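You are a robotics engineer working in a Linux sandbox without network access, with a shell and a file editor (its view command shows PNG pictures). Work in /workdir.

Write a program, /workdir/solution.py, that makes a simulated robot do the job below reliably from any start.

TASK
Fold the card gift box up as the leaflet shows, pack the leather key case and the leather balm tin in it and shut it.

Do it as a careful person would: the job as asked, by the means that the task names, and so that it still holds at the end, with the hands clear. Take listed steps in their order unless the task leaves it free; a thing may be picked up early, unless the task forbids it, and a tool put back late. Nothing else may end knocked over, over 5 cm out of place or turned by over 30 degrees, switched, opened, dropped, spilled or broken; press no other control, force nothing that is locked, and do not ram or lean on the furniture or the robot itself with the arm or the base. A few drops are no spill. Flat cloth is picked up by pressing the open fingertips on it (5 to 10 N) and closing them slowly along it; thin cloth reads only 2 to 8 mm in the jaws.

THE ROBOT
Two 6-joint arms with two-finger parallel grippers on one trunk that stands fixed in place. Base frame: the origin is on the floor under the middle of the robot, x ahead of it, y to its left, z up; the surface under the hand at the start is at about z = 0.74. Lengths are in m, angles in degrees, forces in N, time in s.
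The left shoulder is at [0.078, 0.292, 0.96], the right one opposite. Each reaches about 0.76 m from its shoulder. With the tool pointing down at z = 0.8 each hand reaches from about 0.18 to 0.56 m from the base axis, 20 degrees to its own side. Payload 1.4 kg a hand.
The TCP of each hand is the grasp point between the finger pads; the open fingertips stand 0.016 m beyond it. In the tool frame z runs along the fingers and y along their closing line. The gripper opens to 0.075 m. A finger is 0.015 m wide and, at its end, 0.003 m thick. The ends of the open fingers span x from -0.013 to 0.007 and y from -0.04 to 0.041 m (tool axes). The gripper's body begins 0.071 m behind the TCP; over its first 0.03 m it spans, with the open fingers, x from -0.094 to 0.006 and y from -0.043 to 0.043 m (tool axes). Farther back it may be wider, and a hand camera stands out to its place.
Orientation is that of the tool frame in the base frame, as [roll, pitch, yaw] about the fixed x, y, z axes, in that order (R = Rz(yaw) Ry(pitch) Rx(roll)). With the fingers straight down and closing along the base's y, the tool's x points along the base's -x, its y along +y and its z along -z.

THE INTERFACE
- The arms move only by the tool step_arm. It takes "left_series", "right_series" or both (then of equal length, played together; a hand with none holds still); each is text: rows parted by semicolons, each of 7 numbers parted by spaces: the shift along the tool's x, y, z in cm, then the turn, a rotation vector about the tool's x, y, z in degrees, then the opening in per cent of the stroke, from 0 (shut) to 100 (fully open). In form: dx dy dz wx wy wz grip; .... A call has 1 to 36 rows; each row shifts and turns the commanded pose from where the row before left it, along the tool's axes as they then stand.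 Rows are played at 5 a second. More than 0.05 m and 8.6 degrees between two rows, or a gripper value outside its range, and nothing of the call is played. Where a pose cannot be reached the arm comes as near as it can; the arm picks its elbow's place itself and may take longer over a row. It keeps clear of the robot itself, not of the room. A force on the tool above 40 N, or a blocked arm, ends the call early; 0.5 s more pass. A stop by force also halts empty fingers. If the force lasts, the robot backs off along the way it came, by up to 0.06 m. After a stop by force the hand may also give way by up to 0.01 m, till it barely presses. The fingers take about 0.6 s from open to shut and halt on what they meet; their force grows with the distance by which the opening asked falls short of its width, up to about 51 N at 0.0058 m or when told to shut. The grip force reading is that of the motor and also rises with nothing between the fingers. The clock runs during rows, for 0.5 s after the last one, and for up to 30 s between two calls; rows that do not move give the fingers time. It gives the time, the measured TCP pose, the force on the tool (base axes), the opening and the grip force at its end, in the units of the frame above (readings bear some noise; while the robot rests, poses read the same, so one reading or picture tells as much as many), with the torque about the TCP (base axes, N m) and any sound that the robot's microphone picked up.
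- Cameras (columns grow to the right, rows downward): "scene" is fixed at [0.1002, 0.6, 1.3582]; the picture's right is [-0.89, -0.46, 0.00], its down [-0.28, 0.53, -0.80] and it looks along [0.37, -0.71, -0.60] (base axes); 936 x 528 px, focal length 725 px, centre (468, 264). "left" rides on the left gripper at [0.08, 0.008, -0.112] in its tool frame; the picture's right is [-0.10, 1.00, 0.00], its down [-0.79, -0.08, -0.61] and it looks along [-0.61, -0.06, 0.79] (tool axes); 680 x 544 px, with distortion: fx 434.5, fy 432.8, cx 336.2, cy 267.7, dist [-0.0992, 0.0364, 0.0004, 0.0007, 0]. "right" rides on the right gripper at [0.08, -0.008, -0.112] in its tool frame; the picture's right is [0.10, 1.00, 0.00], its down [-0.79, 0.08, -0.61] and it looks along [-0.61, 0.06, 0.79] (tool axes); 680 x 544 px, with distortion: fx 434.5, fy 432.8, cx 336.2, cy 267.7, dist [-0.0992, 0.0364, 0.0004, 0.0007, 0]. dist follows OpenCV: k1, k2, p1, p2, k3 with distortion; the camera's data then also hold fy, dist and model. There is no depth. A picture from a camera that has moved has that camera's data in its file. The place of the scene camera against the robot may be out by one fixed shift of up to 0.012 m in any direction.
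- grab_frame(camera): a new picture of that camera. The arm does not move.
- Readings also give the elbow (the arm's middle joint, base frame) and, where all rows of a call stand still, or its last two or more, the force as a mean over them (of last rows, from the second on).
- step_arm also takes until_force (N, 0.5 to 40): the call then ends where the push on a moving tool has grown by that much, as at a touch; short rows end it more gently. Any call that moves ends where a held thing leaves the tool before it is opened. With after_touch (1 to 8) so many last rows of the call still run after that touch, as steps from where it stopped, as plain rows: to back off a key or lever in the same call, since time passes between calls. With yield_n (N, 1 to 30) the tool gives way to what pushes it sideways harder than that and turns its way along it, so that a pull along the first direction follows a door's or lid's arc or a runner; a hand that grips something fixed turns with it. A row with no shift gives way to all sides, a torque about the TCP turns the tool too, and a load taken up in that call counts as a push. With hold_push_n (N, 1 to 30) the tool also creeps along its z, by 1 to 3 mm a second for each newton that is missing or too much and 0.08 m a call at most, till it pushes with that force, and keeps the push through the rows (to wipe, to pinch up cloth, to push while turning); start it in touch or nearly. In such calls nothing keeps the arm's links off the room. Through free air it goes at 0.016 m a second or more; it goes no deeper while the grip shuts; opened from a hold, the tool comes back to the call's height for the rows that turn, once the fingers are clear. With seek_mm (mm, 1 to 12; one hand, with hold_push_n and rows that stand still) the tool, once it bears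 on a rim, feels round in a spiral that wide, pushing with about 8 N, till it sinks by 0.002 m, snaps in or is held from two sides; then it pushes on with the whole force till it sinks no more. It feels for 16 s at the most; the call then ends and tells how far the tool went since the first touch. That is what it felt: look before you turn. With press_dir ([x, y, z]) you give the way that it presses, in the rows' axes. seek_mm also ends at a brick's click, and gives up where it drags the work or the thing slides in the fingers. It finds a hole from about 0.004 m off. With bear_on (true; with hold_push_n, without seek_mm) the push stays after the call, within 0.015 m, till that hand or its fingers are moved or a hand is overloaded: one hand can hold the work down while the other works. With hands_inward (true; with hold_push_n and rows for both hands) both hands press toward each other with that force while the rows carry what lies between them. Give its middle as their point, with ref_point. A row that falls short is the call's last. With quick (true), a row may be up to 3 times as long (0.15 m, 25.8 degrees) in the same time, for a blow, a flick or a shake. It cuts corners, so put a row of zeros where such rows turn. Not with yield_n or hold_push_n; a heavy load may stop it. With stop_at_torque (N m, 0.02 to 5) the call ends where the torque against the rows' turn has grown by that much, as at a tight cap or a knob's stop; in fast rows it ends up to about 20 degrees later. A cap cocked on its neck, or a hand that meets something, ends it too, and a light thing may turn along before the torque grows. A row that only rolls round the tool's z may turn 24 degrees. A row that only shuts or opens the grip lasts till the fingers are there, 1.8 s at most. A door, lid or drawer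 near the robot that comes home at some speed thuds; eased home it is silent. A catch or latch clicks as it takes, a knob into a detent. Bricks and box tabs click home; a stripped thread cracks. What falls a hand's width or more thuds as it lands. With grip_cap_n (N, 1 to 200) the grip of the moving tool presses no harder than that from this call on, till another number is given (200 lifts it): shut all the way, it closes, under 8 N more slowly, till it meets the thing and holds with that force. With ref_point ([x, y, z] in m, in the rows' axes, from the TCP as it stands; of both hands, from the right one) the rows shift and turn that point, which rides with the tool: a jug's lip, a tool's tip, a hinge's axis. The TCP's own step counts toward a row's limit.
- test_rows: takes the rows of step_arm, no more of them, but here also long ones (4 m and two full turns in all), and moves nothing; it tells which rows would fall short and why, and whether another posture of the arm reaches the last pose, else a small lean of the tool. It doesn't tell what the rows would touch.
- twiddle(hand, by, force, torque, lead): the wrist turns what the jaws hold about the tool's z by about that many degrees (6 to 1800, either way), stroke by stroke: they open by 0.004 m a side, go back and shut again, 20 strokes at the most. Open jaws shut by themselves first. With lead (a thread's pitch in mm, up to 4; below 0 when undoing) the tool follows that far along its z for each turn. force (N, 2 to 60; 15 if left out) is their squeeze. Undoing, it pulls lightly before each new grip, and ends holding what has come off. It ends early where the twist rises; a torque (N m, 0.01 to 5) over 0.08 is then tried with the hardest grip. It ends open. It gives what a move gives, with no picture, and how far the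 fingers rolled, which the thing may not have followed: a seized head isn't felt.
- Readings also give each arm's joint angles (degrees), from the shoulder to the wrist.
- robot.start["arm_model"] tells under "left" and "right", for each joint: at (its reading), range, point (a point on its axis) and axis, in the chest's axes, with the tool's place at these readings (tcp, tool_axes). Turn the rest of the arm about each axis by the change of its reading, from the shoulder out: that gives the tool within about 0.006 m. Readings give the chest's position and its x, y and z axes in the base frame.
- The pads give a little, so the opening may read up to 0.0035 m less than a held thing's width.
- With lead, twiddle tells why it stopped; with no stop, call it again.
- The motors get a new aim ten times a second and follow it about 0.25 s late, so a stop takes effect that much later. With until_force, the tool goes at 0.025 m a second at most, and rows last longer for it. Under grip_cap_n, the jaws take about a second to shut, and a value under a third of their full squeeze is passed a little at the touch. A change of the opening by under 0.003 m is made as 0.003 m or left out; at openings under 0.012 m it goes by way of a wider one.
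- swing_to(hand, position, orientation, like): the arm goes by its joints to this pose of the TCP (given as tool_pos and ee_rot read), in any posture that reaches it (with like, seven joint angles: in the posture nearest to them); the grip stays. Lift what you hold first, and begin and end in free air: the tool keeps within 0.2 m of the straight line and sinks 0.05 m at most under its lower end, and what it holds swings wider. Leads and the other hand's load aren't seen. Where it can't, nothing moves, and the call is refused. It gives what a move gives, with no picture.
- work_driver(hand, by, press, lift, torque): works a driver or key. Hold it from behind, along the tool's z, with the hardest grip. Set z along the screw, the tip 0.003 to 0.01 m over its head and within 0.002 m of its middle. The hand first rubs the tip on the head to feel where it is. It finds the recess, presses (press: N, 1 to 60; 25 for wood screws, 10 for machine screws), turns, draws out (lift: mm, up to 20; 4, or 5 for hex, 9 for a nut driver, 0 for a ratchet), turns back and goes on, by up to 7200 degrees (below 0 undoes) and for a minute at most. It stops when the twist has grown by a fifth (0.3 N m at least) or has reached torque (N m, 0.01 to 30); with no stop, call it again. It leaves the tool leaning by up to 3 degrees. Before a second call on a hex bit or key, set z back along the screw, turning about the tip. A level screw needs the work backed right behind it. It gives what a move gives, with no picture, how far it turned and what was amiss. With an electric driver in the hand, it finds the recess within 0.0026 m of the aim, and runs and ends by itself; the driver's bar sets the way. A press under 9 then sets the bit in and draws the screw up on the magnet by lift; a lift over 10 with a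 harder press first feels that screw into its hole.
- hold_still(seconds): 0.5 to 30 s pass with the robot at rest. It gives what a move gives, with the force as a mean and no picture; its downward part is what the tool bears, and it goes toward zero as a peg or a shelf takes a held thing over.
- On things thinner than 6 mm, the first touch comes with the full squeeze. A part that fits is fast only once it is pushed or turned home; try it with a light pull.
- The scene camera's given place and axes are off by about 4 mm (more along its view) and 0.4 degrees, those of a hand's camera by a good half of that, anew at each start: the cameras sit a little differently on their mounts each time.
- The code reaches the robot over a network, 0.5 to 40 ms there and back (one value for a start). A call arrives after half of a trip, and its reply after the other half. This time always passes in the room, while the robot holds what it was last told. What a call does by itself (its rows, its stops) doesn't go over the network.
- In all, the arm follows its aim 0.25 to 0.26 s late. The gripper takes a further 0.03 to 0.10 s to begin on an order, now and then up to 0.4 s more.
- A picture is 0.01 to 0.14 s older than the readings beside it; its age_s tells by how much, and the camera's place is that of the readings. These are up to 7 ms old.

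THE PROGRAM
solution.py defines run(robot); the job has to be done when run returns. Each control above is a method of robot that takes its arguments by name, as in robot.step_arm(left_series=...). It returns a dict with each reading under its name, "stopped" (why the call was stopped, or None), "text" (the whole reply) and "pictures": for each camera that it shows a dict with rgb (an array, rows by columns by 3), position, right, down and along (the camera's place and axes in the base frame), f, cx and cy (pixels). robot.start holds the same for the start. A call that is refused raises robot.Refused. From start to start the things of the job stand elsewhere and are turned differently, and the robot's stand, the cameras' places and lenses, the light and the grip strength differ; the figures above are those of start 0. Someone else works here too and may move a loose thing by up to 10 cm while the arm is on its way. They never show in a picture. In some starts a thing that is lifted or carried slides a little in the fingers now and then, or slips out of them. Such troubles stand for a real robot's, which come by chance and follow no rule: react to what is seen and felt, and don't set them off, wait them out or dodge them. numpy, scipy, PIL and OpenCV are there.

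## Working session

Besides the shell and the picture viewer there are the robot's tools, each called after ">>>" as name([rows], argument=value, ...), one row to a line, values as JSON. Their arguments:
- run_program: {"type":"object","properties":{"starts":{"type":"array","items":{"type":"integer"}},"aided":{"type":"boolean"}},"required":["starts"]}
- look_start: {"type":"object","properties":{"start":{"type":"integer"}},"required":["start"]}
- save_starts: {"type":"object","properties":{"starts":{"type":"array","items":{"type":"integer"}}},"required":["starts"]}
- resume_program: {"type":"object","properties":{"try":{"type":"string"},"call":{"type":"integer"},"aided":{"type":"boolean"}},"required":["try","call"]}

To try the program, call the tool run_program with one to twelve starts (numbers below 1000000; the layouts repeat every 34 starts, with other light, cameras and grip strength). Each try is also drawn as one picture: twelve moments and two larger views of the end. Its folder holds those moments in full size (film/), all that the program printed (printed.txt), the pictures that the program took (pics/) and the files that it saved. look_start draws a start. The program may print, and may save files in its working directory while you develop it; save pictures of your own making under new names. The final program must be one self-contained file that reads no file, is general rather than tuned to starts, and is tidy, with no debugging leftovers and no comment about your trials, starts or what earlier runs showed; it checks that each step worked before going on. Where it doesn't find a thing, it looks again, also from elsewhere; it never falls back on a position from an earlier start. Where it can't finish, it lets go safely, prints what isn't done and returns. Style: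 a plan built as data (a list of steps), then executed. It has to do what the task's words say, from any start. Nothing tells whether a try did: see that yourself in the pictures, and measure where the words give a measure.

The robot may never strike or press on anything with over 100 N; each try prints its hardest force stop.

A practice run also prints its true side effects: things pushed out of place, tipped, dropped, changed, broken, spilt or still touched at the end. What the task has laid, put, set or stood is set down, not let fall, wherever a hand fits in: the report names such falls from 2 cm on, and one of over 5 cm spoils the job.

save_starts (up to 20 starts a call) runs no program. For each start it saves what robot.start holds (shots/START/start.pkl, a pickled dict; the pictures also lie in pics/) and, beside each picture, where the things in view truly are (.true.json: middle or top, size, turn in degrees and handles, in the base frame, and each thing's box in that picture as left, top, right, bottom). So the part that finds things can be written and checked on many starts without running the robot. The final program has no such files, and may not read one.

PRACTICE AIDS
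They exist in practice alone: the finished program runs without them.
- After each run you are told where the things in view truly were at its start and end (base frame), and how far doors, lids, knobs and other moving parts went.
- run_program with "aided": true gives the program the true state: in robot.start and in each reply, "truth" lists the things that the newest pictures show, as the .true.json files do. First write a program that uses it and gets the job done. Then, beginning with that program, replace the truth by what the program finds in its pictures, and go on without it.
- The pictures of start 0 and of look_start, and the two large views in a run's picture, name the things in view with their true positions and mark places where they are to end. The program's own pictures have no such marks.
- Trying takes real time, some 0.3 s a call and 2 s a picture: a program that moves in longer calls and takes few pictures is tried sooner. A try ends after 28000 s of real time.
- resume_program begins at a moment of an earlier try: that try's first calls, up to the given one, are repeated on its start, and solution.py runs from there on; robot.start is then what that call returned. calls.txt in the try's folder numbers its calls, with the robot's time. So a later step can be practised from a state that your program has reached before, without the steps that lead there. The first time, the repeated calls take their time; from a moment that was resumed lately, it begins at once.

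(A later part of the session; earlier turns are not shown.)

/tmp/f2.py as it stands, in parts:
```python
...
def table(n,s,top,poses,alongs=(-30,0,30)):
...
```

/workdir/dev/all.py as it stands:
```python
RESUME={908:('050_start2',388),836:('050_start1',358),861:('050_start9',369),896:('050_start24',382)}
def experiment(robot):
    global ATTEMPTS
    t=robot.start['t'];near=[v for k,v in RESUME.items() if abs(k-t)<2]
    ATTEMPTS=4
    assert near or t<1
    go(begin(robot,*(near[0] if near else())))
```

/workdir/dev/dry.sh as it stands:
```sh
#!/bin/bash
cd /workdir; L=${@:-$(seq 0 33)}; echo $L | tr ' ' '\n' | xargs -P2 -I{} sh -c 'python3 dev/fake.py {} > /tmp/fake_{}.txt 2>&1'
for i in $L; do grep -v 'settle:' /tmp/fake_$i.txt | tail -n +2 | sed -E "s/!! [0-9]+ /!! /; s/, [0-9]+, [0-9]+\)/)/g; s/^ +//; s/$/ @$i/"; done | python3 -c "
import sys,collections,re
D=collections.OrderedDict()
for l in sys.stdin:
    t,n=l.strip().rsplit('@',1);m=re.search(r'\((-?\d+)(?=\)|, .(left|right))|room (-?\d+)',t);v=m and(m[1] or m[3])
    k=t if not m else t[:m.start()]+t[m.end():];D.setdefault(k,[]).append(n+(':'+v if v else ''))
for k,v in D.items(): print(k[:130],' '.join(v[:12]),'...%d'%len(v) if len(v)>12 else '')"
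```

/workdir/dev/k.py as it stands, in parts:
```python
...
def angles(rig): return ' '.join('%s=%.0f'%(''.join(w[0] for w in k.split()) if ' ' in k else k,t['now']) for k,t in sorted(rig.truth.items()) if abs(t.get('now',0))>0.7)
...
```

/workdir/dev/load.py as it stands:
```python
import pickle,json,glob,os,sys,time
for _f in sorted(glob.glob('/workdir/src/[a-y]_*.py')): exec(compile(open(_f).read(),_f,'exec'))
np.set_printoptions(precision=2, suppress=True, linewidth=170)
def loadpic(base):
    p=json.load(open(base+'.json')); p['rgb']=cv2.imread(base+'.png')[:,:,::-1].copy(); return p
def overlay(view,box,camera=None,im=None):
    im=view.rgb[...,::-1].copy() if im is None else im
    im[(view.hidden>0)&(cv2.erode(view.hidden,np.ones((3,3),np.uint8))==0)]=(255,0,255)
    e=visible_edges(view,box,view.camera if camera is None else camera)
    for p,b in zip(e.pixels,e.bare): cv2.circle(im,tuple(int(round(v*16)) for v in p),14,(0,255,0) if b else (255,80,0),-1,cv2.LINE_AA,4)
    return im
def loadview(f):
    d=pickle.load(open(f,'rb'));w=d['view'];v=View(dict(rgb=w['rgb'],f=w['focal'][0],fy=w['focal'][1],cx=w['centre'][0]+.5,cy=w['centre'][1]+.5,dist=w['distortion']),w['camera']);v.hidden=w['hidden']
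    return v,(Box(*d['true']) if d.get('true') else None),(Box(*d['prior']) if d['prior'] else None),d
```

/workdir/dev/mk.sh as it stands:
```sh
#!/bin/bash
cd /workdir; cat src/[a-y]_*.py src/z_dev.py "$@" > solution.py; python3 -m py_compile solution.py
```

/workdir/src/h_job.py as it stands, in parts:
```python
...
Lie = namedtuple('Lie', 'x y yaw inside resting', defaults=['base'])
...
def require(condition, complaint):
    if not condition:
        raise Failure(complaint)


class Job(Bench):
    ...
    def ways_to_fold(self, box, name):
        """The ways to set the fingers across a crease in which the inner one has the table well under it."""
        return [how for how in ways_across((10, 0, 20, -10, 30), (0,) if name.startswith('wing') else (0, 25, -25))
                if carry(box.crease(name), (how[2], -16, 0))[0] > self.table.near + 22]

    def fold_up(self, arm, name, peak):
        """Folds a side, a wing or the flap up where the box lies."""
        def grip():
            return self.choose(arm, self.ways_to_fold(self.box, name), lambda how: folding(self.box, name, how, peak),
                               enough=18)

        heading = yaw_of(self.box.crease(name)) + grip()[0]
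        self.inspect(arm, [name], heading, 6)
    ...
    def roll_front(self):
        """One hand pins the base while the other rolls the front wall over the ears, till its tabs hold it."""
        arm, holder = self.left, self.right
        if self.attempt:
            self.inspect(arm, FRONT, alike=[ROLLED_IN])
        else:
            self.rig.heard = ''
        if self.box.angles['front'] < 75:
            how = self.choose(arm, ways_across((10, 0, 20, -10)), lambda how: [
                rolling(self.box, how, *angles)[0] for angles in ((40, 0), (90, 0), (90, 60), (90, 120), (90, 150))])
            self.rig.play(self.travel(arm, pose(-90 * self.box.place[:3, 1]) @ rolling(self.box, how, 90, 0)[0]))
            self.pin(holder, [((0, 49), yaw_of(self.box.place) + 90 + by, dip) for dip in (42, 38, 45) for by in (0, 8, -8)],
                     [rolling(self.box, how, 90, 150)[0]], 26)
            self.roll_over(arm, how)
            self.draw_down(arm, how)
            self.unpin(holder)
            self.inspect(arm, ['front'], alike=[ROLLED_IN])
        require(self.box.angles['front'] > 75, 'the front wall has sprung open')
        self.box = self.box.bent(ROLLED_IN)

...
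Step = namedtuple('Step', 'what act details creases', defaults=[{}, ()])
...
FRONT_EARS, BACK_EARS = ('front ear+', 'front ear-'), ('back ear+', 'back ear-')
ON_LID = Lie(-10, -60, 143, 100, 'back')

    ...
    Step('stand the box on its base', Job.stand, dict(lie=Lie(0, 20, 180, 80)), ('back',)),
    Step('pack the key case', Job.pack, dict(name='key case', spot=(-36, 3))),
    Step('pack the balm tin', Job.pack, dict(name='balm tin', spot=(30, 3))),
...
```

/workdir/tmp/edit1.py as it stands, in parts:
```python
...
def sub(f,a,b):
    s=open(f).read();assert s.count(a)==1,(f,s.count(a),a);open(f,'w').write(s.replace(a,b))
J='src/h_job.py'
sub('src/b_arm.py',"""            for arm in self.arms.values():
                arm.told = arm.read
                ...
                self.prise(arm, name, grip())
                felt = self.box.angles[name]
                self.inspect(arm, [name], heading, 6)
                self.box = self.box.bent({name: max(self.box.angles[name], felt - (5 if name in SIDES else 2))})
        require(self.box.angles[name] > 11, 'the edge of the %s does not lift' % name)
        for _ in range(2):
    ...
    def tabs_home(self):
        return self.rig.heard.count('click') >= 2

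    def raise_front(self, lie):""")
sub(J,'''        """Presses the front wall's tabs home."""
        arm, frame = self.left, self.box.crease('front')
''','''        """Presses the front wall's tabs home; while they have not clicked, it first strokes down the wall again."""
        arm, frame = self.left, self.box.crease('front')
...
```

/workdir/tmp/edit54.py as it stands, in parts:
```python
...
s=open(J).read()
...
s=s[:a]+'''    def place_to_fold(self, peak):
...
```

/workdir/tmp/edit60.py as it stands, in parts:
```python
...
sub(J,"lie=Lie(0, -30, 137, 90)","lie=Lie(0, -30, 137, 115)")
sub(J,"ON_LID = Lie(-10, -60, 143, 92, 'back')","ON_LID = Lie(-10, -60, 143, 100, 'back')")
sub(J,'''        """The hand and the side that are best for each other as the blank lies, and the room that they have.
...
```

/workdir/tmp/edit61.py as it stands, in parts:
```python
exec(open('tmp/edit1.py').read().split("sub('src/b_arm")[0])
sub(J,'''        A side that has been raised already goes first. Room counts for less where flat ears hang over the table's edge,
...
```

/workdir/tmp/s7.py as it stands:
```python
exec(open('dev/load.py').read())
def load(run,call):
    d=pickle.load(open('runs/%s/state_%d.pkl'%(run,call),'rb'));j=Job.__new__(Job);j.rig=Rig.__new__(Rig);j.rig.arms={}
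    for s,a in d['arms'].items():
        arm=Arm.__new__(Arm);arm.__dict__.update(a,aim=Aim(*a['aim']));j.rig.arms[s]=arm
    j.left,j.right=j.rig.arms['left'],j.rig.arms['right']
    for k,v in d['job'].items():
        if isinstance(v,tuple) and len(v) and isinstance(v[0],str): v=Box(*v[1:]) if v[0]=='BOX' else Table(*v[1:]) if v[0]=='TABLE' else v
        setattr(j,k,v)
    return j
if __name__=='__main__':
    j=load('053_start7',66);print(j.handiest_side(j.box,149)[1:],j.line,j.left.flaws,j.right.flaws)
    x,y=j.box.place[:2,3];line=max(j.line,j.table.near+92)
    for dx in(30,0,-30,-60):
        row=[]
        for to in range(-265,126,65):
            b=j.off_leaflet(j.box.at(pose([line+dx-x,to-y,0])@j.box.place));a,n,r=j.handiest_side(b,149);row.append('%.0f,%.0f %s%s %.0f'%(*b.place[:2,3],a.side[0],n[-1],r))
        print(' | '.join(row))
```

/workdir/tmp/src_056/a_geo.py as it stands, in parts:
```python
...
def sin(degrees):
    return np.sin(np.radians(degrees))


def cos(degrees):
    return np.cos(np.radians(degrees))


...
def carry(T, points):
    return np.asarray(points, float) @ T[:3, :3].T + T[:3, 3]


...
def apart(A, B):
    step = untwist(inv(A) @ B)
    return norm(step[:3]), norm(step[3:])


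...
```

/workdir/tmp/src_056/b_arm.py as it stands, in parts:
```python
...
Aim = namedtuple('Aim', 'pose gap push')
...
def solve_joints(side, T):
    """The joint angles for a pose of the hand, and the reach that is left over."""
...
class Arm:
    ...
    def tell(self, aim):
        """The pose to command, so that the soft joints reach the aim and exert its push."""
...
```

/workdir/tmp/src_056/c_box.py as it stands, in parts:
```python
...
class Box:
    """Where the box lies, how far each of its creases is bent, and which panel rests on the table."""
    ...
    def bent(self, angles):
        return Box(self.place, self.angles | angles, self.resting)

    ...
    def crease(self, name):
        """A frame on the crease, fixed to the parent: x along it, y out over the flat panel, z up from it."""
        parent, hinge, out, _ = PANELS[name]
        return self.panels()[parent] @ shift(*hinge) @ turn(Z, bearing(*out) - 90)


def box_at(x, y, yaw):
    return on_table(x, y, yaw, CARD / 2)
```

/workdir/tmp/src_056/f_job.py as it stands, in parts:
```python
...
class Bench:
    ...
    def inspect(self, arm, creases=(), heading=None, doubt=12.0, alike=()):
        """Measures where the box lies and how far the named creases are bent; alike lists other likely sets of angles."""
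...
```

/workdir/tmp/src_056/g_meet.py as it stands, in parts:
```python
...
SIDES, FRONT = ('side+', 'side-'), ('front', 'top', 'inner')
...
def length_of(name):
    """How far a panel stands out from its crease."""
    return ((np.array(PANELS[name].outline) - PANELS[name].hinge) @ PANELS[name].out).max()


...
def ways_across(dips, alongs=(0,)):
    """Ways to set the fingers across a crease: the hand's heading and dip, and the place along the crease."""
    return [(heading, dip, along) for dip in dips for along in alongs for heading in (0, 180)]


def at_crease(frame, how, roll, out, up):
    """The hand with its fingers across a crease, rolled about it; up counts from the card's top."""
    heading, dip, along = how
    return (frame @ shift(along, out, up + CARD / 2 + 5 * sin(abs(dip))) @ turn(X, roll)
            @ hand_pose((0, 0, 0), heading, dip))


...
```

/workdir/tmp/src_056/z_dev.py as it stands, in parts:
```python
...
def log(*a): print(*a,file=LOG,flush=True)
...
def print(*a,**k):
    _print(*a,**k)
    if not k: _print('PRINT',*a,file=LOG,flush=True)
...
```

```bash
cd /workdir; cat > tmp/bl.py <<'E'
exec(open('tmp/s7.py').read().split("if __name__")[0])
import glob
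out=[]
for d in sorted(glob.glob('runs/05[456]_start*')):
    L=open(d+'/log.txt').read().split('\n');step=''
    for i,l in enumerate(L):
        if l.startswith('STEP'): step=l[5:].split(' call')[0];call=int(l.split(' call ')[1].split()[0]);att=0
        if l.startswith('PRINT'): att+=1
        if 'chose grip' in l: how=eval(re.search(r'\(.*\)',l)[0])
        m=re.search(r'prise:14 ([RL])\[(-?\d+) .*\| (\d+) (-?\d+) (\d+)(B?)',l)
        if m and 'side' in step:
            j=load(d[5:],call);arm=j.right if m[1]=='R' else j.left;name='side+' if int(m[2])>0 else 'side-'
            frame=Box(box_at(*map(int,m.groups()[2:5]))).crease(name);length=51.5;back=13.5;roll=20
            gap=back*cos(roll)+np.sqrt(length**2-(back*sin(roll))**2)
            T=at_crease(frame,how,roll,-back+(gap/2+1)*cos(roll),(gap/2+1)*sin(roll));pinned=carry(frame,(how[2],-back,0))-T[:3,3];push=-frame[:3,1:3]@(2,23-3*(att%2))
            arm.trim*=0;arm.tell(Aim(T,0,np.zeros(6)));A=arm.told;B=arm.tell(Aim(T,0,np.r_[push,np.cross(pinned,push)]))
            dq=solve_joints(arm.side,B)[0]-solve_joints(arm.side,A)[0]
            stop=any('blocked' in k for k in L[i+1:i+5])
            out.append((apart(A,B)[0],apart(A,B)[1],dq.round(1),solve_joints(arm.side,B)[1],solve_joints(arm.side,B)[0].round(),d[5:],how,'BLOCKED'*stop))
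out.sort(key=lambda r:-r[0])
for k,r in enumerate(out):
    if k<22 or r[-1]: print('%.0f %.1f %s reach %.0f %s %s %s %s'%r)
print(len(out))
E
python3 tmp/bl.py; grep -h -A3 "blocked" runs/056_start93/printed.txt runs/056_start93/calls.txt | cut -c1-300 | head -8
```

```text
147 20.9 [ 0.7  8.7  5.1  6.9 -4.   0.8] reach 63 [ 43.  68.  73.  32.  96. -22.] 054_start19 (180, 20, -25) 
143 21.1 [ 0.6  7.4  4.7  8.9 -0.2  0.4] reach 118 [ 21.  57.  94.  15.  82. -46.] 056_start93 (0, 30, 0) 
143 21.1 [ 0.5  7.4  4.7  8.8 -0.1  0.4] reach 121 [ 21.  57.  95.  14.  83. -46.] 056_start93 (0, 30, 0) 
142 21.1 [ 0.5  7.4  4.7  8.8 -0.1  0.4] reach 123 [ 21.  57.  96.  14.  83. -46.] 056_start93 (0, 30, 0) 
142 21.5 [ 0.2  7.2  4.8  8.8  2.6 -2.7] reach 129 [ 26.  53.  98.  24.  99. 108.] 054_start14 (180, 0, 0) 
142 21.1 [0.3 7.9 5.  8.  2.3 0.3] reach 125 [ 24.  56.  96.  20.  75. -61.] 054_start17 (0, 30, 0) 
141 21.1 [0.5 7.4 4.7 8.9 0.2 0.6] reach 130 [ 34.  55.  98.  14.  81. -53.] 055_start42 (180, 30, 0) 
141 21.5 [ 0.2  7.2  4.8  8.8  2.6 -2.7] reach 132 [ 26.  53.  99.  24.  99. 108.] 054_start14 (180, 0, 0) 
141 21.2 [ 0.2  7.7  5.   8.1 -3.   1.9] reach 123 [ 30.  54.  96.  22.  85. -64.] 054_start14 (0, 10, 25) 
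140 21.5 [-0.   7.8  5.1  8.1 -1.   2. ] reach 138 [ 19.  52. 101.  25.  78. -92.] 054_start29 (0, 10, 0) 
140 21.1 [ 0.5  7.8  4.9  8.2 -2.   0.9] reach 126 [ 37.  55.  97.  19.  87. -46.] 056_start91 (180, 20, -25) 
140 21.2 [0.3 7.  4.6 9.2 2.8 0.6] reach 137 [ 28.  52. 101.  12.  71. -65.] 055_start48 (0, 30, -25) 
140 21.2 [0.3 7.  4.6 9.2 2.8 0.6] reach 138 [ 28.  52. 101.  12.  71. -65.] 055_start48 (0, 30, -25) 
139 21.1 [ 0.2  7.7  4.8  7.1  7.4 -2.9] reach 126 [14. 56. 97. 26. 91. 95.] 054_start13 (180, -10, 0) 
139 21.5 [ 0.2  7.5  4.9  8.2  3.9 -2.7] reach 145 [  4.  51. 103.  24.  98. 102.] 055_start60 (180, 0, 25) 
139 21.4 [ 0.2  7.5  4.9  8.2  3.9 -2.7] reach 145 [  3.  51. 103.  24.  98. 102.] 056_start94 (180, 0, 25) 
139 21.2 [0.3 7.2 4.7 8.8 3.5 0.5] reach 139 [  9.  52. 101.  15.  70. -69.] 056_start94 (0, 30, -25) BLOCKED
139 21.2 [0.3 7.2 4.7 8.8 3.5 0.5] reach 140 [  9.  52. 101.  15.  70. -69.] 055_start60 (0, 30, -25) 
139 20.8 [ 0.5  8.   5.   7.6 -2.8  1.2] reach 125 [ 35.  56.  97.  22.  87. -50.] 055_start42 (180, 20, -25) 
138 21.0 [ 0.2  7.8  5.   7.7 -2.7  1.9] reach 134 [ 13.  53. 100.  23.  82. -73.] 054_start30 (0, 10, 25) 
138 21.4 [ 0.1  7.5  4.9  8.   4.6 -2.7] reach 147 [  5.  51. 104.  23.  96.  95.] 055_start64 (180, 0, 25) 
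138 21.2 [0.2 7.4 4.8 8.4 4.1 0.6] reach 141 [  7.  52. 102.  18.  69. -77.] 055_start62 (0, 30, 0) BLOCKED
138 20.7 [ 0.2  7.9  5.   7.3 -3.3  1.9] reach 127 [ 12.  54.  97.  25.  83. -72.] 054_start28 (0, 10, 25) BLOCKED
102
Trying to fold one side up: the robot stopped early (stopped in row 18 (right hand): the arm was blocked (hand on something outside); the commanded pose is now the measured one)
Trying to fold the other side up: the robot stopped early (stopped in row 3 (right hand): the force on the tool passed its limit at 40 N (the readings are from after the stop); the commanded pose is now the measured one)
Trying to fold the far wing: the wing- has not come up
```

```bash
cd /workdir; f(){ python3 dev/brief.py $1 "$2" "$3" | cut -c1-160 | grep -v "relieve\|back_off" | grep -B$4 -A$5 "PRINT"; }; f 056_start95 "roll the front" "raise the back" 16 22; f 056_start93 "fold the far wing" "fold the flap" 12 6;  f 056_start78 "fold one side" "fold the other" 12 6; f 056_start67 "pack the key" "pack the balm" 6 14
```

```text
 235 roll_front:10 L[1 -183 74] a[-1 0 1] F[2 0 1] g75.0/0 | 445 -32 180 
 chose pin:2 R ((0, 49), -97, 45) room 9
 236 pin:5 R[-4 52 12] a[2 -1 1] F[4 2 0] g0.0/43 | 445 -32 180 
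 239 pin:7 R[7 56 -1] a[-8 -5 6] F[1 3 27] g0.0/43 | 445 -32 180 
 240 roll_over:7 L[1 -87 75] a[-1 -2 0] F[6 -3 1] g59.7/0 | 445 -32 180 fr=90 to=6 in=4 
 241 roll_over:13 L[1 -52 35] a[-2 4 8] F[5 -2 4] g45.2/0 | 445 -32 180 fr=88 to=95 in=11 s+=90 
 242 roll_over:13 L[1 -51 30] a[-2 4 0] F[4 -3 5] g40.0/4 | 445 -32 180 to=97 in=24 
 243 roll_over:13 L[0 -53 19] a[-1 3 -5] F[3 -4 5] g33.0/2 | 445 -32 180 in=48 
 STOP 244 stopped in row 20 (left hand): the held thing left the tool
 245 roll_over:19 L[-1 -62 9] a[1 2 -2] F[3 -3 1] g12.5/0 | 445 -31 180 fr=90 to=79 in=100 
 TEXT 246 heard: click, click
 246 draw_down:4 L[-1 -63 9] a[1 2 -2] F[2 -2 1] g8.8/31 | 445 -31 180 
 247 draw_down:18 L[-2 -62 82] a[2 2 0] F[0 -1 -2] g29.7/0 | 445 -31 180 
 248 unpin:1 R[14 108 51] a[-8 -5 7] F[-3 -1 -2] g0.0/44 | 445 -32 180 
 253 look L m0.000 s2461 444 -35 180 fr=69 | err [1 3] 0.1 fr=90 m0.000 
 253 look L m0.000 s2459 445 -29 180 fr=90 | err [0 -3] -0.1 fr=90 m0.000 
PRINT Trying to roll the front wall over the ears: the front wall has sprung open
 262 look L m0.000 s2975 444 -33 180 fr=80 | err [0 1] 0.0 fr=90 m0.000 
 264 look L m0.000 s2762 444 -29 180 fr=75 to=45 in=66 | err [1 -2] -0.1 fr=90 to=80 in=99 m0.000 
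 264 look L m0.000 s2756 445 -30 179 fr=90 to=97 in=90 | err [0 -2] -0.4 fr=90 to=80 in=99 m0.000 
STEP press its tabs home call 264 t=647 08:49:43
 chose lock_front:4 L (180, 10, 0) room 36
 265 lock_front:5 L[1 -65 26] a[0 0 1] F[-5 4 0] g44.0/0 | 445 -32 180 
 266 draw_down:4 L[1 -64 25] a[0 1 3] F[1 -1 1] g9.0/26 | 445 -31 180 
 267 draw_down:18 L[0 -65 102] a[1 1 1] F[8 -3 -2] g30.0/0 | 445 -31 180 
 268 lock_front:8 L[0 -63 68] a[1 1 0] F[0 1 1] g0.0/44 | 445 -31 180 
 272 lock_front:10 L[4 -65 50] a[-3 3 6] F[1 -1 24] g0.0/44 | 445 -31 180 to=91 in=88 
 274 lock_front:13 L[0 -62 98] a[1 0 -2] F[-4 3 -1] g0.0/44 | 445 -31 180 to=93 in=87 
 362 prise:14 R[-98 195 -2] a[-2 -2 2] F[2 2 23] g69.0/0 | 548 81 142B ba=39 li=-0 tilt39
 363 prise:17 R[-92 195 -1] a[0 -2 2] F[-3 -2 22] g58.1/14 | 550 80 142B tilt39
 364 prise:25 R[-96 195 8] a[5 -2 4] F[-3 1 21] g40.6/6 | 550 80 142B w-=26 tilt39
 365 prise:33 R[-111 193 0] a[14 0 1] F[-1 2 22] g65.7/0 | 550 80 142B w-=9 tilt39
 366 prise:17 R[-100 194 0] a[8 -2 1] F[-5 -2 21] g40.3/8 | 550 80 142B tilt39
 367 prise:25 R[-96 196 6] a[-2 -4 4] F[-3 -2 21] g39.6/12 | 550 80 142B w-=28 tilt39
 368 prise:33 R[-105 193 -1] a[0 0 2] F[-1 0 21] g51.5/0 | 550 80 142B w-=8 tilt39
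 369 prise:34 R[-105 195 32] a[1 -2 -1] F[0 2 -1] g57.4/0 | 550 80 142B tilt39
 371 look R m0.000 s5143 549 84 143B w-=7 | err [1 -3] 0.4 w-=8 m0.000 B
 chose grip:1 R (0, 10, 0) room 29
 372 stand_up:10 R[-101 192 24] a[-1 0 2] F[2 3 2] g69.6/0 | 550 80 142B tilt39
 376 stand_up:18 R[-111 193 21] a[-3 -8 11] F[-1 -1 -1] g0.0/39 | 547 90 135B be-=87 tilt38
PRINT Trying to fold the far wing: the wing- has not come up
 385 look L m0.040 s4863 567 79 103 w-=96 | err [79 -35] -31.9 w-=8 m0.000 B
 385 look L m0.000 s5398 545 97 135B w-=9 | err [7 -3] -0.3 w-=8 m0.000 B
 387 take_wall:2 R[7 -20 100] a[-1 -1 -1] F[0 5 3] g9.2/51 | 548 91 136B in=89 be+=90 tilt39
 388 carry_box:7 R[8 -14 103] a[-4 0 -4] F[1 -2 2] g8.9/51 | 553 92 144B to=89 in=92 ba=41 tilt41
 389 let_go:1 R[4 17 133] a[1 -1 -1] F[-1 -7 -1] g44.9/0 | 553 92 144B tilt41
 chose grip:1 R (0, 10, 0) room 28
 117 prise:14 R[-108 31 -3] a[-2 -4 6] F[5 0 23] g74.2/0 | 426 -130 184 
 118 prise:17 R[-102 30 -3] a[1 -4 6] F[-3 0 20] g62.8/10 | 429 -130 183 
 119 prise:25 R[-101 33 6] a[1 -6 9] F[-2 0 18] g47.0/15 | 429 -130 183 s-=33 
 120 prise:33 R[-120 31 -1] a[13 -4 3] F[0 -1 21] g71.7/0 | 429 -130 183 s-=10 
 121 prise:17 R[-108 31 -2] a[7 -4 5] F[-3 -1 20] g48.0/12 | 429 -130 183 
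 122 prise:25 R[-102 32 4] a[-5 -5 9] F[-2 0 21] g47.5/10 | 429 -130 183 s-=30 
 123 prise:33 R[-115 31 -3] a[3 -4 5] F[0 -1 22] g60.5/0 | 429 -130 183 s-=10 
 124 prise:34 R[-116 28 37] a[4 -2 -4] F[-12 -2 -1] g66.5/0 | 429 -130 183 
 126 look R m0.000 s6036 428 -133 183 s-=20 | err [1 3] -0.0 s-=10 m0.000 
 chose grip:1 R (0, 30, 25) room 16
 127 stand_up:10 R[-110 29 32] a[-2 -1 2] F[10 1 2] g72.0/0 | 429 -130 183 
 132 stand_up:18 R[-105 32 25] a[-7 -7 13] F[2 1 -1] g0.0/41 | 403 -134 183 s-=12 
PRINT Trying to fold one side up: the side- has not come up
 141 look L m0.000 s4181 404 -134 183 s+=-0 s-=11 | err [0 0] 0.2 s+=0 s-=12 m0.000 
 chose grip:1 R (0, 10, 25) room 20
 144 look R m0.000 s5432 403 -138 183 s-=13 | err [1 3] 0.1 s-=12 m0.000 
 chose grip:1 R (0, 10, 0) room 18
 145 stand_up:10 R[-111 5 27] a[0 -2 0] F[1 0 2] g74.7/0 | 403 -134 183 
 148 stand_up:18 R[-89 4 42] a[-6 -1 -3] F[-3 -1 4] g2.0/58 | 394 -136 183 s-=86 
 chose pack:13 L ((180, 10, 0), 270) room 32
 351 take:2 L[-75 -353 38] a[0 -1 1] F[-1 0 3] g74.7/0 | 412 19 180 
 354 take:4 L[-72 -353 0] a[-2 -1 4] F[7 1 1] g74.7/0 | 412 19 180 
 355 take:6 L[-73 -353 0] a[-2 -1 4] F[0 0 1] g47.4/24 | 412 19 180 
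 STOP 356 stopped in row 5 (left hand): the held thing left the tool
 356 pack:16 L[-80 -336 67] a[0 1 0] F[2 0 0] g24.0/0 | 412 19 180 
PRINT Trying to pack the key case: the robot stopped early (stopped in row 5 (left hand): the held thing left the tool)
 367 look L m0.000 s3791 411 20 180 | err [1 -2] 0.2 m0.000 
 367 look L m0.143 s2985 412 62 180B | err [0 -43] -0.1 m0.000 
 369 find key case 0.78 [490 370] -3 err [-3 3] -1 z750
 chose pack:13 L ((180, 10, 0), 270) room 32
 370 take:2 L[-75 -352 38] a[-1 0 1] F[6 1 2] g75.0/0 | 412 19 180 
 373 take:4 L[-75 -352 4] a[-1 1 0] F[0 0 0] g75.0/0 | 412 19 180 
 374 take:6 L[-75 -352 2] a[-1 0 2] F[-1 0 0] g47.4/24 | 412 19 180 
 375 pack:16 L[-33 2 68] a[-2 -1 1] F[-6 4 0] g47.4/24 | 412 18 180 
 379 pack:19 L[-33 -1 6] a[-2 2 2] F[0 1 2] g47.4/24 | 412 18 180 
 380 pack:21 L[-36 0 93] a[1 1 0] F[7 -4 -2] g57.6/0 | 412 18 180 
 382 find key case 0.70 [444 18] 92 err [-2 1] 1 z753
```

```bash
cd /workdir; cat > tmp/pr2.py <<'E'
import glob,re,sys,collections
C=collections.Counter()
for d in sorted(glob.glob('runs/%s_start*'%sys.argv[1])):
    L=open(d+'/log.txt').read().split('\n');out=None
    for i,l in enumerate(L):
        if l.startswith('STEP'):
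            if out and len(out)>1: print(d[5:].replace('_start','/'),*out)
            step=l[5:].split(' call')[0];out=[step.split()[-2][:4]+step.split()[-1][:4]] if re.search('side up|wing|flap',step) else None
        if out is None: continue
        if 'chose grip' in l: how=re.search(r'\(.*\)',l)[0].replace(' ','')
        m=re.search(r'(prise:1[47]|prise:25|prise:33|stand_up:18) .* g([\d.]+)/.*\|(.*)',l)
        if m:
            a=re.search(r'(?:s[+-]|w[+-]|fl)=(-?\d+)',m[3])
            out.append(how if m[1]=='prise:14' else {'prise:17':'c','prise:25':'r','prise:33':'o','stand_up:18':'UP'}[m[1]]+('%.0f'%float(m[2]) if m[1] in('prise:17','prise:25') else '')+(':'+a[1] if a else ''))
        m=re.search(r'look . m\S+ s\d+ \S+ \S+ \S+ (?:s[+-]|w[+-]|fl)=(-?\d+) \| err.*=(-?\d+)',l)
        if m and len(out)>1 and int(m[2])<60: out.append('<%s/%s>'%(m[1],m[2]))
        if l.startswith('PRINT'): out.append('FAIL')
E
python3 tmp/pr2.py 056 | cut -c1-200
```

```text
056/67 sideup (0,30,-25) c62 r59:28 o:9 c60 r54:36 o:13 <15/13> UP:89
056/67 sideup (180,20,0) c70 r19 <1/0> (180,20,0) c67 r62:28 o:8 c64 r61:36 o:14 <15/14> UP:89
056/67 nearwing (180,20,0) c58 r55:33 o:12 c56 r52:44 o:18 <20/18> UP:88
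056/67 farwing (0,10,0) c57 r55:30 o:10 c56 r52:41 o:16 <17/16> UP:90
056/67 theflap (0,20,0) c57 r55:29 o:10 c56 r52:38 o:15 <17/15> UP:88
056/68 sideup (0,0,-25) c61 r58:26 o:8 c59 r57:34 o:12 <14/12> UP:88
056/68 sideup (180,10,0) c65 r62:28 o:8 c64 r60:37 o:14 <14/14> UP:89
056/68 nearwing (180,10,0) c59 r55:31 o:10 c57 r53:40 o:16 <19/16> UP:89
056/68 farwing (0,10,0) c58 r55:30 o:10 c57 r40:37 o:14 <18/14> UP:89
056/68 theflap (0,10,25) c58 r54:30 o:10 c56 r48:38 o:15 <18/15> UP:69 <52/50>
056/72 sideup (180,0,25) c62 r59:28 o:9 c60 r47:32 o:11 <11/11> UP:88
056/72 sideup (180,20,0) c70 FAIL <3/1> (180,20,0) c70 FAIL <3/1> (180,20,0) c65 r62:30 o:10 c63 r60:40 o:16 <17/16> UP:84
056/72 nearwing (180,20,0) c60 r57:34 o:12 c58 r52:45 o:19 <21/19> UP:87
056/72 farwing (0,10,0) c59 r55:32 o:11 c57 r51:42 o:18 <17/18> UP:71
056/72 theflap (0,20,25) c59 r56:31 o:10 c57 r53:41 o:17 <18/17> UP:87
056/74 sideup (0,10,-25) c61 r47:24 o:5 c48 r47:26 o:5 <10/7> (0,10,-25) c62 r48:32 o:11 c49 r48:33 o:12 <19/12> UP:65
056/74 sideup (180,20,0) c66 FAIL <3/1> (180,20,0) c64 r52:27 o:9 c50 r49:31 o:11 <14/11> UP:87
056/74 nearwing (180,10,0) c58 r51:31 o:11 c52 r40:36 o:15 <18/15> UP:89
056/74 farwing (0,10,0) c59 r44:28 o:10 c42 r40:31 o:12 <11/12> UP:89
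056/74 theflap (0,20,0) c56 r52:28 o:9 c52 r40:32 o:12 <15/12> UP:66
056/78 sideup (0,30,0) c64 r20:4 <3/4> (0,30,25) c61 r46:27 o:5 c46 <9/8> (0,30,25) c63 r47:33 o:10 c48 r48:30 o:10 <20/10> UP:12 FAIL <13/12> UP:86
056/78 sideup (180,20,0) c70 FAIL <2/1> (180,20,0) c65 r46:28 o:6 c48 r47:25 o:6 <11/8> UP:86
056/78 nearwing (180,10,0) c58 r54:31 o:11 c55 r39:38 o:16 <18/16> UP:88
056/78 farwing (0,10,0) c60 r45:28 o:10 c45 r40:32 o:11 <13/11> UP:78
056/78 theflap (0,10,25) c57 r46:27 o:10 c44 r40:31 o:11 <14/11> UP:87
056/88 sideup (0,0,0) c64 r61:28 o:9 c62 r47:31 o:10 <11/10> UP:88
056/88 sideup (180,10,0) c65 r62:27 o:8 c63 r60:36 o:14 <15/14> UP:88
056/88 nearwing (180,10,0) c59 r55:31 o:10 c57 r46:36 o:17 <18/17> UP:88
056/88 farwing (0,10,0) c58 r53:30 o:10 c54 r43:38 o:16 <22/16> UP:90
056/88 theflap (0,10,25) c57 r54:30 o:10 c55 r42:36 o:15 <17/15> UP:89
056/91 sideup (180,20,-25) c63 r60:28 o:9 c60 r47:33 o:11 <12/11> UP:87
056/91 sideup (0,10,0) c62 r60:27 o:8 c61 r57:35 o:13 <16/13> UP:89
056/91 nearwing (180,10,0) c60 r22:4 <4/4> (180,10,0) c59 r55:34 o:13 c57 r53:43 o:18 <22/18> UP:90
056/91 farwing (0,10,0) c59 r55:32 o:11 c56 r52:41 o:17 <19/17> UP:90
056/91 theflap (0,10,0) c58 r55:29 o:10 c56 r53:38 o:15 <17/15> UP:88
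056/92 sideup (180,30,25) c64 r25:2 <3/2> (180,30,25) c62 r48:26 o:4 c47 <9/8> (180,30,25) c62 r47:32 o:10 c48 r47:31 o:9 <11/10> UP:86
056/92 sideup (180,20,0) c63 r60:28 o:9 c61 r57:36 o:13 <15/13> UP:88
056/92 nearwing (180,10,0) c58 r52:31 o:11 c53 r39:37 o:14 <18/14> UP:88
056/92 farwing (0,10,0) c57 r44:28 o:10 c44 r40:32 o:10 <12/10> UP:88
056/92 theflap (0,20,0) c57 r41:26 o:8 c40 r40:28 o:8 <9/8> UP:86 <59/59>
056/93 sideup (0,30,0) c61 r27:3 <4/3> (0,30,0) c61 r46:28 o:5 c48 r43:9 FAIL <9/9> (0,30,0) c61 r47:33 o:11 c48 r47:31 o:10 <14/10> UP:51 <27/25> UP:90
056/93 sideup (180,20,0) c68 FAIL <1/1> (180,20,0) c64 r50:26 o:8 c48 r48:29 o:9 <10/9> (180,20,0) c63 r48:34 o:12 c48 r48:33 o:13 <14/13> UP:87
056/93 nearwing (180,20,0) c57 r54:31 o:11 c55 r50:42 o:18 <19/18> UP:89
056/93 farwing (0,10,0) c58 r41:26 o:9 c40 r40:28 o:8 <7/8> UP FAIL <96/8> <9/8> <9/8> (0,10,0) c56 r39:34 o:11 c40 r40:31 o:11 <11/11> UP:68
056/93 theflap (0,20,0) c55 r42:26 o:9 c42 r40:30 o:11 <13/11> UP:88
056/94 sideup (180,0,25) c64 r39:8 <7/8> (0,30,-25) c62 r42:13 FAIL <11/11> (0,30,0) c62 r47:35 o:13 c48 r47:34 o:13 <14/13> UP:88
056/94 sideup (0,10,0) c62 r60:26 o:8 c61 r57:35 o:13 <14/13> UP:88
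056/94 nearwing (180,10,0) c58 r55:33 o:12 c56 r51:42 o:18 <21/18> UP:89
056/94 farwing (0,10,0) c57 r53:30 o:10 c55 r50:39 o:16 <19/16> UP:89
056/94 theflap (0,10,25) c60 r57:31 o:11 c58 r52:40 o:16 <19/16> UP:88
056/95 sideup (0,20,0) c62 r58:27 o:8 c58 r54:34 o:12 <17/12> UP:88
056/95 sideup (180,30,0) c68 r12 <1/1> (180,30,0) c65 r62:31 o:10 c62 r58:39 o:15 <16/15> UP:91
056/95 nearwing (180,30,0) c58 r56:32 o:11 c57 r52:44 o:18 <20/18> UP:89
056/95 farwing (0,20,0) c57 r53:29 o:10 c53 r47:37 o:15 <18/15> UP:90
056/95 theflap (0,30,0) c60 r54:30 o:10 c54 r39:35 o:12 <14/12> UP:89
056/99 sideup (0,10,0) c64 r60:29 o:9 c61 r48:34 o:12 <17/12> UP:89
056/99 sideup (180,20,0) c67 r31:2 <3/2> (180,20,0) c63 r60:30 o:10 c61 r58:38 o:15 <16/15> UP:89
056/99 nearwing (180,10,0) c58 r54:31 o:10 c55 r51:41 o:17 <21/17> UP:89
056/99 farwing (0,10,0) c58 r53:30 o:10 c55 r50:40 o:16 <15/16> UP:90
056/99 theflap (0,20,25) c58 r55:30 o:10 c56 r52:40 o:16 <18/16> UP:87
```

```bash
cd /workdir; for s in 94 91 93 72 99; do echo "== $s"; sed -n '/STEP roll the front/,$p' runs/056_start$s/log.txt | grep -v look | grep " to=\|heard" | sed 's/^ *\([0-9]* [a-z_]*:[0-9]*\).*\(to=[0-9]*\).*/\1 \2/; s/ *TEXT [0-9]* heard://' | tr '\n' ';'; echo; done; python3 dev/brief.py 056_start94 "press its" "raise the back" | cut -c1-150
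```

```text
== 94
241 roll_over:7 to=6;242 roll_over:13 to=93;243 roll_over:13 to=97;246 roll_over:19 to=70;247 draw_down:4 to=72;248 draw_down:13 to=76;249 draw_down:15 to=80; click, click;265 lock_front:10 to=85;267 lock_front:13 to=87;336 take_wall:2 to=83;369 carry_box:7 to=80;DONE fr=90 to=82 in=98 ba=88 li=94 fl=86 s+=90 fe+=90 be+=90 w+=92 s-=90 fe-=90 be-=90 w-=93;
== 91
210 roll_over:7 to=4;211 roll_over:13 to=94;212 roll_over:13 to=97;214 roll_over:19 to=71;216 draw_down:13 to=77;217 draw_down:15 to=80; click, click;231 lock_front:10 to=89;233 lock_front:13 to=91;344 take_wall:2 to=87;346 let_go:1 to=85;DONE fr=90 to=85 in=94 ba=88 li=94 fl=86 s+=90 fe+=90 be+=90 w+=94 s-=90 fe-=90 be-=90 w-=92;
== 93
286 roll_over:7 to=4;287 roll_over:13 to=88;288 roll_over:13 to=97;291 roll_over:19 to=70; click, click;293 draw_down:13 to=80;307 lock_front:10 to=93;309 lock_front:13 to=94;323 let_go:1 to=92;388 carry_box:7 to=89;443 take_wall:2 to=87;445 let_go:1 to=85;DONE fr=90 to=85 in=94 ba=88 li=94 fl=86 s+=90 fe+=90 be+=90 w+=94 s-=90 fe-=90 be-=90 w-=94;
== 72
259 roll_over:7 to=6;260 roll_over:13 to=90;261 roll_over:13 to=98;265 roll_over:19 to=70;267 draw_down:13 to=73;268 draw_down:15 to=78; click, click;270 draw_down:13 to=80;287 lock_front:10 to=86;289 lock_front:13 to=88;388 take_wall:2 to=87;DONE fr=90 to=86 in=94 ba=88 li=94 fl=86 s+=90 fe+=90 be+=90 w+=90 s-=90 fe-=90 be-=90 w-=94;
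== 99
237 roll_over:7 to=5;238 roll_over:13 to=93;239 roll_over:13 to=97;242 roll_over:19 to=78; click, click;245 draw_down:15 to=81;261 lock_front:10 to=91;263 lock_front:13 to=94;277 let_go:1 to=93;365 take_wall:2 to=90;367 let_go:1 to=88;DONE fr=89 to=89 in=91 ba=88 li=93 fl=86 s+=90 fe+=90 be+=90 w+=92 s-=90 fe-=90 be-=90 w-=95;
== 056_start94
STEP press its tabs home call 257 t=682 08:49:46
 chose lock_front:4 L (180, 0, 0) room 37
 258 lock_front:5 L[4 -62 27] a[-2 0 -1] F[0 1 1] g44.0/0 | 403 -33 180 
 259 draw_down:4 L[5 -63 24] a[-3 1 2] F[2 -1 0] g8.9/35 | 403 -33 180 
 260 draw_down:18 L[1 -60 99] a[0 -1 2] F[1 -2 -2] g30.0/0 | 403 -33 180 
 261 lock_front:8 L[1 -59 64] a[0 -2 3] F[-1 0 1] g0.0/41 | 403 -33 180 
 265 lock_front:10 L[6 -65 46] a[-5 5 9] F[-2 2 23] g0.0/41 | 403 -33 180 to=85 in=94 tilt1
 267 lock_front:13 L[4 -62 99] a[-3 2 -4] F[-2 1 -3] g0.0/41 | 402 -33 180 to=87 in=93 
```

```bash
cd /workdir; cat > tmp/edit62.py <<'E'
exec(open('tmp/edit1.py').read().split("sub('src/b_arm")[0])
sub(J,'''        """The ways to set the fingers across a crease in which the inner one has the table well under it."""
        return [how for how in ways_across((10, 0, 20, -10, 30), (0,) if name.startswith('wing') else (0, 25, -25))
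                if carry(box.crease(name), (how[2], -16, 0))[0] > self.table.near + 22]
''','''        """The ways to set the fingers across a crease in which the inner one has the table well under it.

        Those come last in which the outer one may catch on the table's edge.
        """
        def inside(how, out):
            return carry(frame, (how[2], out, 0))[0] - self.table.near

        frame = box.crease(name)
        ways = ways_across((10, 0, 20, -10, 30), (0,) if name.startswith('wing') else (0, 25, -25))
        return sorted((how for how in ways if inside(how, -16) > 22), key=lambda how: -20 < inside(how, length_of(name) + 10) < 12)
''')
sub(J,"ON_LID = Lie(-10, -60, 143, 100, 'back')","ON_LID = Lie(-10, -60, 143, 92, 'back')")
sub(J,'''                felt = self.box.angles[name]
                self.inspect(arm, [name], heading, 6)
                self.box = self.box.bent({name: max(self.box.angles[name], felt - (5 if name in SIDES else 2))})
''','''                least = self.box.angles[name] - (5 if name in SIDES else 2)
                self.inspect(arm, [name], heading, 6)
                self.box = self.box.bent({name: np.clip(self.box.angles[name], least, 17)})
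''')
sub(J,'''        if self.box.angles['front'] < 75:
            how''','''        if not self.rolled_in:
            how''')
sub(J,"require(self.box.angles['front'] > 75, 'the front wall has sprung open')","require(self.rolled_in, 'the front wall has sprung open')")
sub(J,'''        return self.rig.heard.count('click') >= 2
''','''        return self.rig.heard.count('click') >= 2

    @property
    def rolled_in(self):
        return self.box.angles['front'] > (64 if self.tabs_home else 75)
''')
sub(J,'''    Step('pack the key case',''','''    Step('press the front wall square', Job.lock_front),
    Step('pack the key case',''')
E
python3 tmp/edit62.py; dev/mk.sh dev/all.py; time dev/dry.sh; grep -n "heard" src/*.py | grep -v z_dev
```

```text
src/b_arm.py:207:        self.heard = ''
src/b_arm.py:210:        self.heard += reply['text']
src/h_job.py:335:        return self.rig.heard.count('click') >= 2
src/h_job.py:424:            self.rig.heard = ''
real	3m35.442s
user	6m58.587s
sys	0m1.581s
```

```bash
cd /workdir; cat /tmp/fake_0.txt /tmp/fake_7.txt /tmp/fake_27.txt | cut -c1-200 | head -20; sed -n 1,200p dev/fake.py | cut -c1-220 | tail -30
```

```text
0 t=814
7 t=819
27 t=842
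        for _ in range(60):
            a=r.uniform(0,360);b=self.box.at(pose(r.uniform(60,100)*np.array([cos(a),sin(a),0]))@self.box.place)
            if to_leaflet(self.table,b.corners()).min()>3 and b.place[0,3]>n+50 and all(beyond_blank(*carry(inv(b.place),v[:3,3])[None,None,:2].transpose(2,0,1)).min()>35 for v in self.things.values()): self.box=b;break
    if len(sys.argv)>3:
        for arm in(self.right,self.left):
            self.park(self.other(arm))
            for i,T in enumerate(self.survey_poses(arm)): self.rig.play((Way(arm).swing(T) if i else self.travel(arm,T,75)).wait(2))
PLAN[0]=PLAN[0]._replace(act=survey)
def find(self,name,height=0): self.hover(self.left,self.things[name][:3,3]);return self.things[name]
Dev.find=find;G['ATTEMPTS']=1;G['_print']=lambda *a,**k: k and __builtins__.print(*a,**k)
def checked(self,*ways,**o):
    J=G['JOB'];n=max(len(w.aims) for w in ways);worst=(99,);near=(99,);jump=0
    for i in range(n):
        P={a.side:a.aim for a in self.arms.values()};P.update({w.arm.side:w.aims[min(i,len(w.aims)-1)] for w in ways if w.aims})
        for w in ways:
            worst=min(worst,(round(J.room(w.arm,P[w.arm.side].pose,P[w.arm.side].gap)),w.arm.side,i,n))
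        if norm((P['left'].pose-P['right'].pose)[:3,3])<350: near=min(near,(round(between_arms(P['left'].pose,P['right'].pose)),i,n))
    if worst[0]<1 or near[0]<0:
        f=sys._getframe(1);log('   !!',self.robot.calls,'%s:%d<%s'%(f.f_code.co_name,f.f_lineno-f.f_code.co_firstlineno,f.f_back.f_code.co_name),worst if worst[0]<1 else '',near if near[0]<0 else '')
    return G['_play'](self,*ways,**o)
Rig.play=checked
G['run'](Fake(N))
L=open('log.txt').read().split('\n');step=''
if len(sys.argv)>2 and sys.argv[2]=='v': __builtins__.print('\n'.join(L))
else:
    out=[]
    for l in L:
        if l.startswith('STEP'): step=l[5:].split(' call')[0];t=l.split('t=')[1].split()[0]
        elif l and not l.startswith('   TEXT') and l!='DONE' and not('chose' in l and float(l.split()[-1])>=int(os.environ.get('ROOM',6))): out.append('   [%s] %s'%(step,l.strip()))
    __builtins__.print('\n'.join(['%d t=%s'%(N,t)]+out))
```

```bash
cd /workdir; cp -r src tmp/src_057
```

```text
(no output)
```

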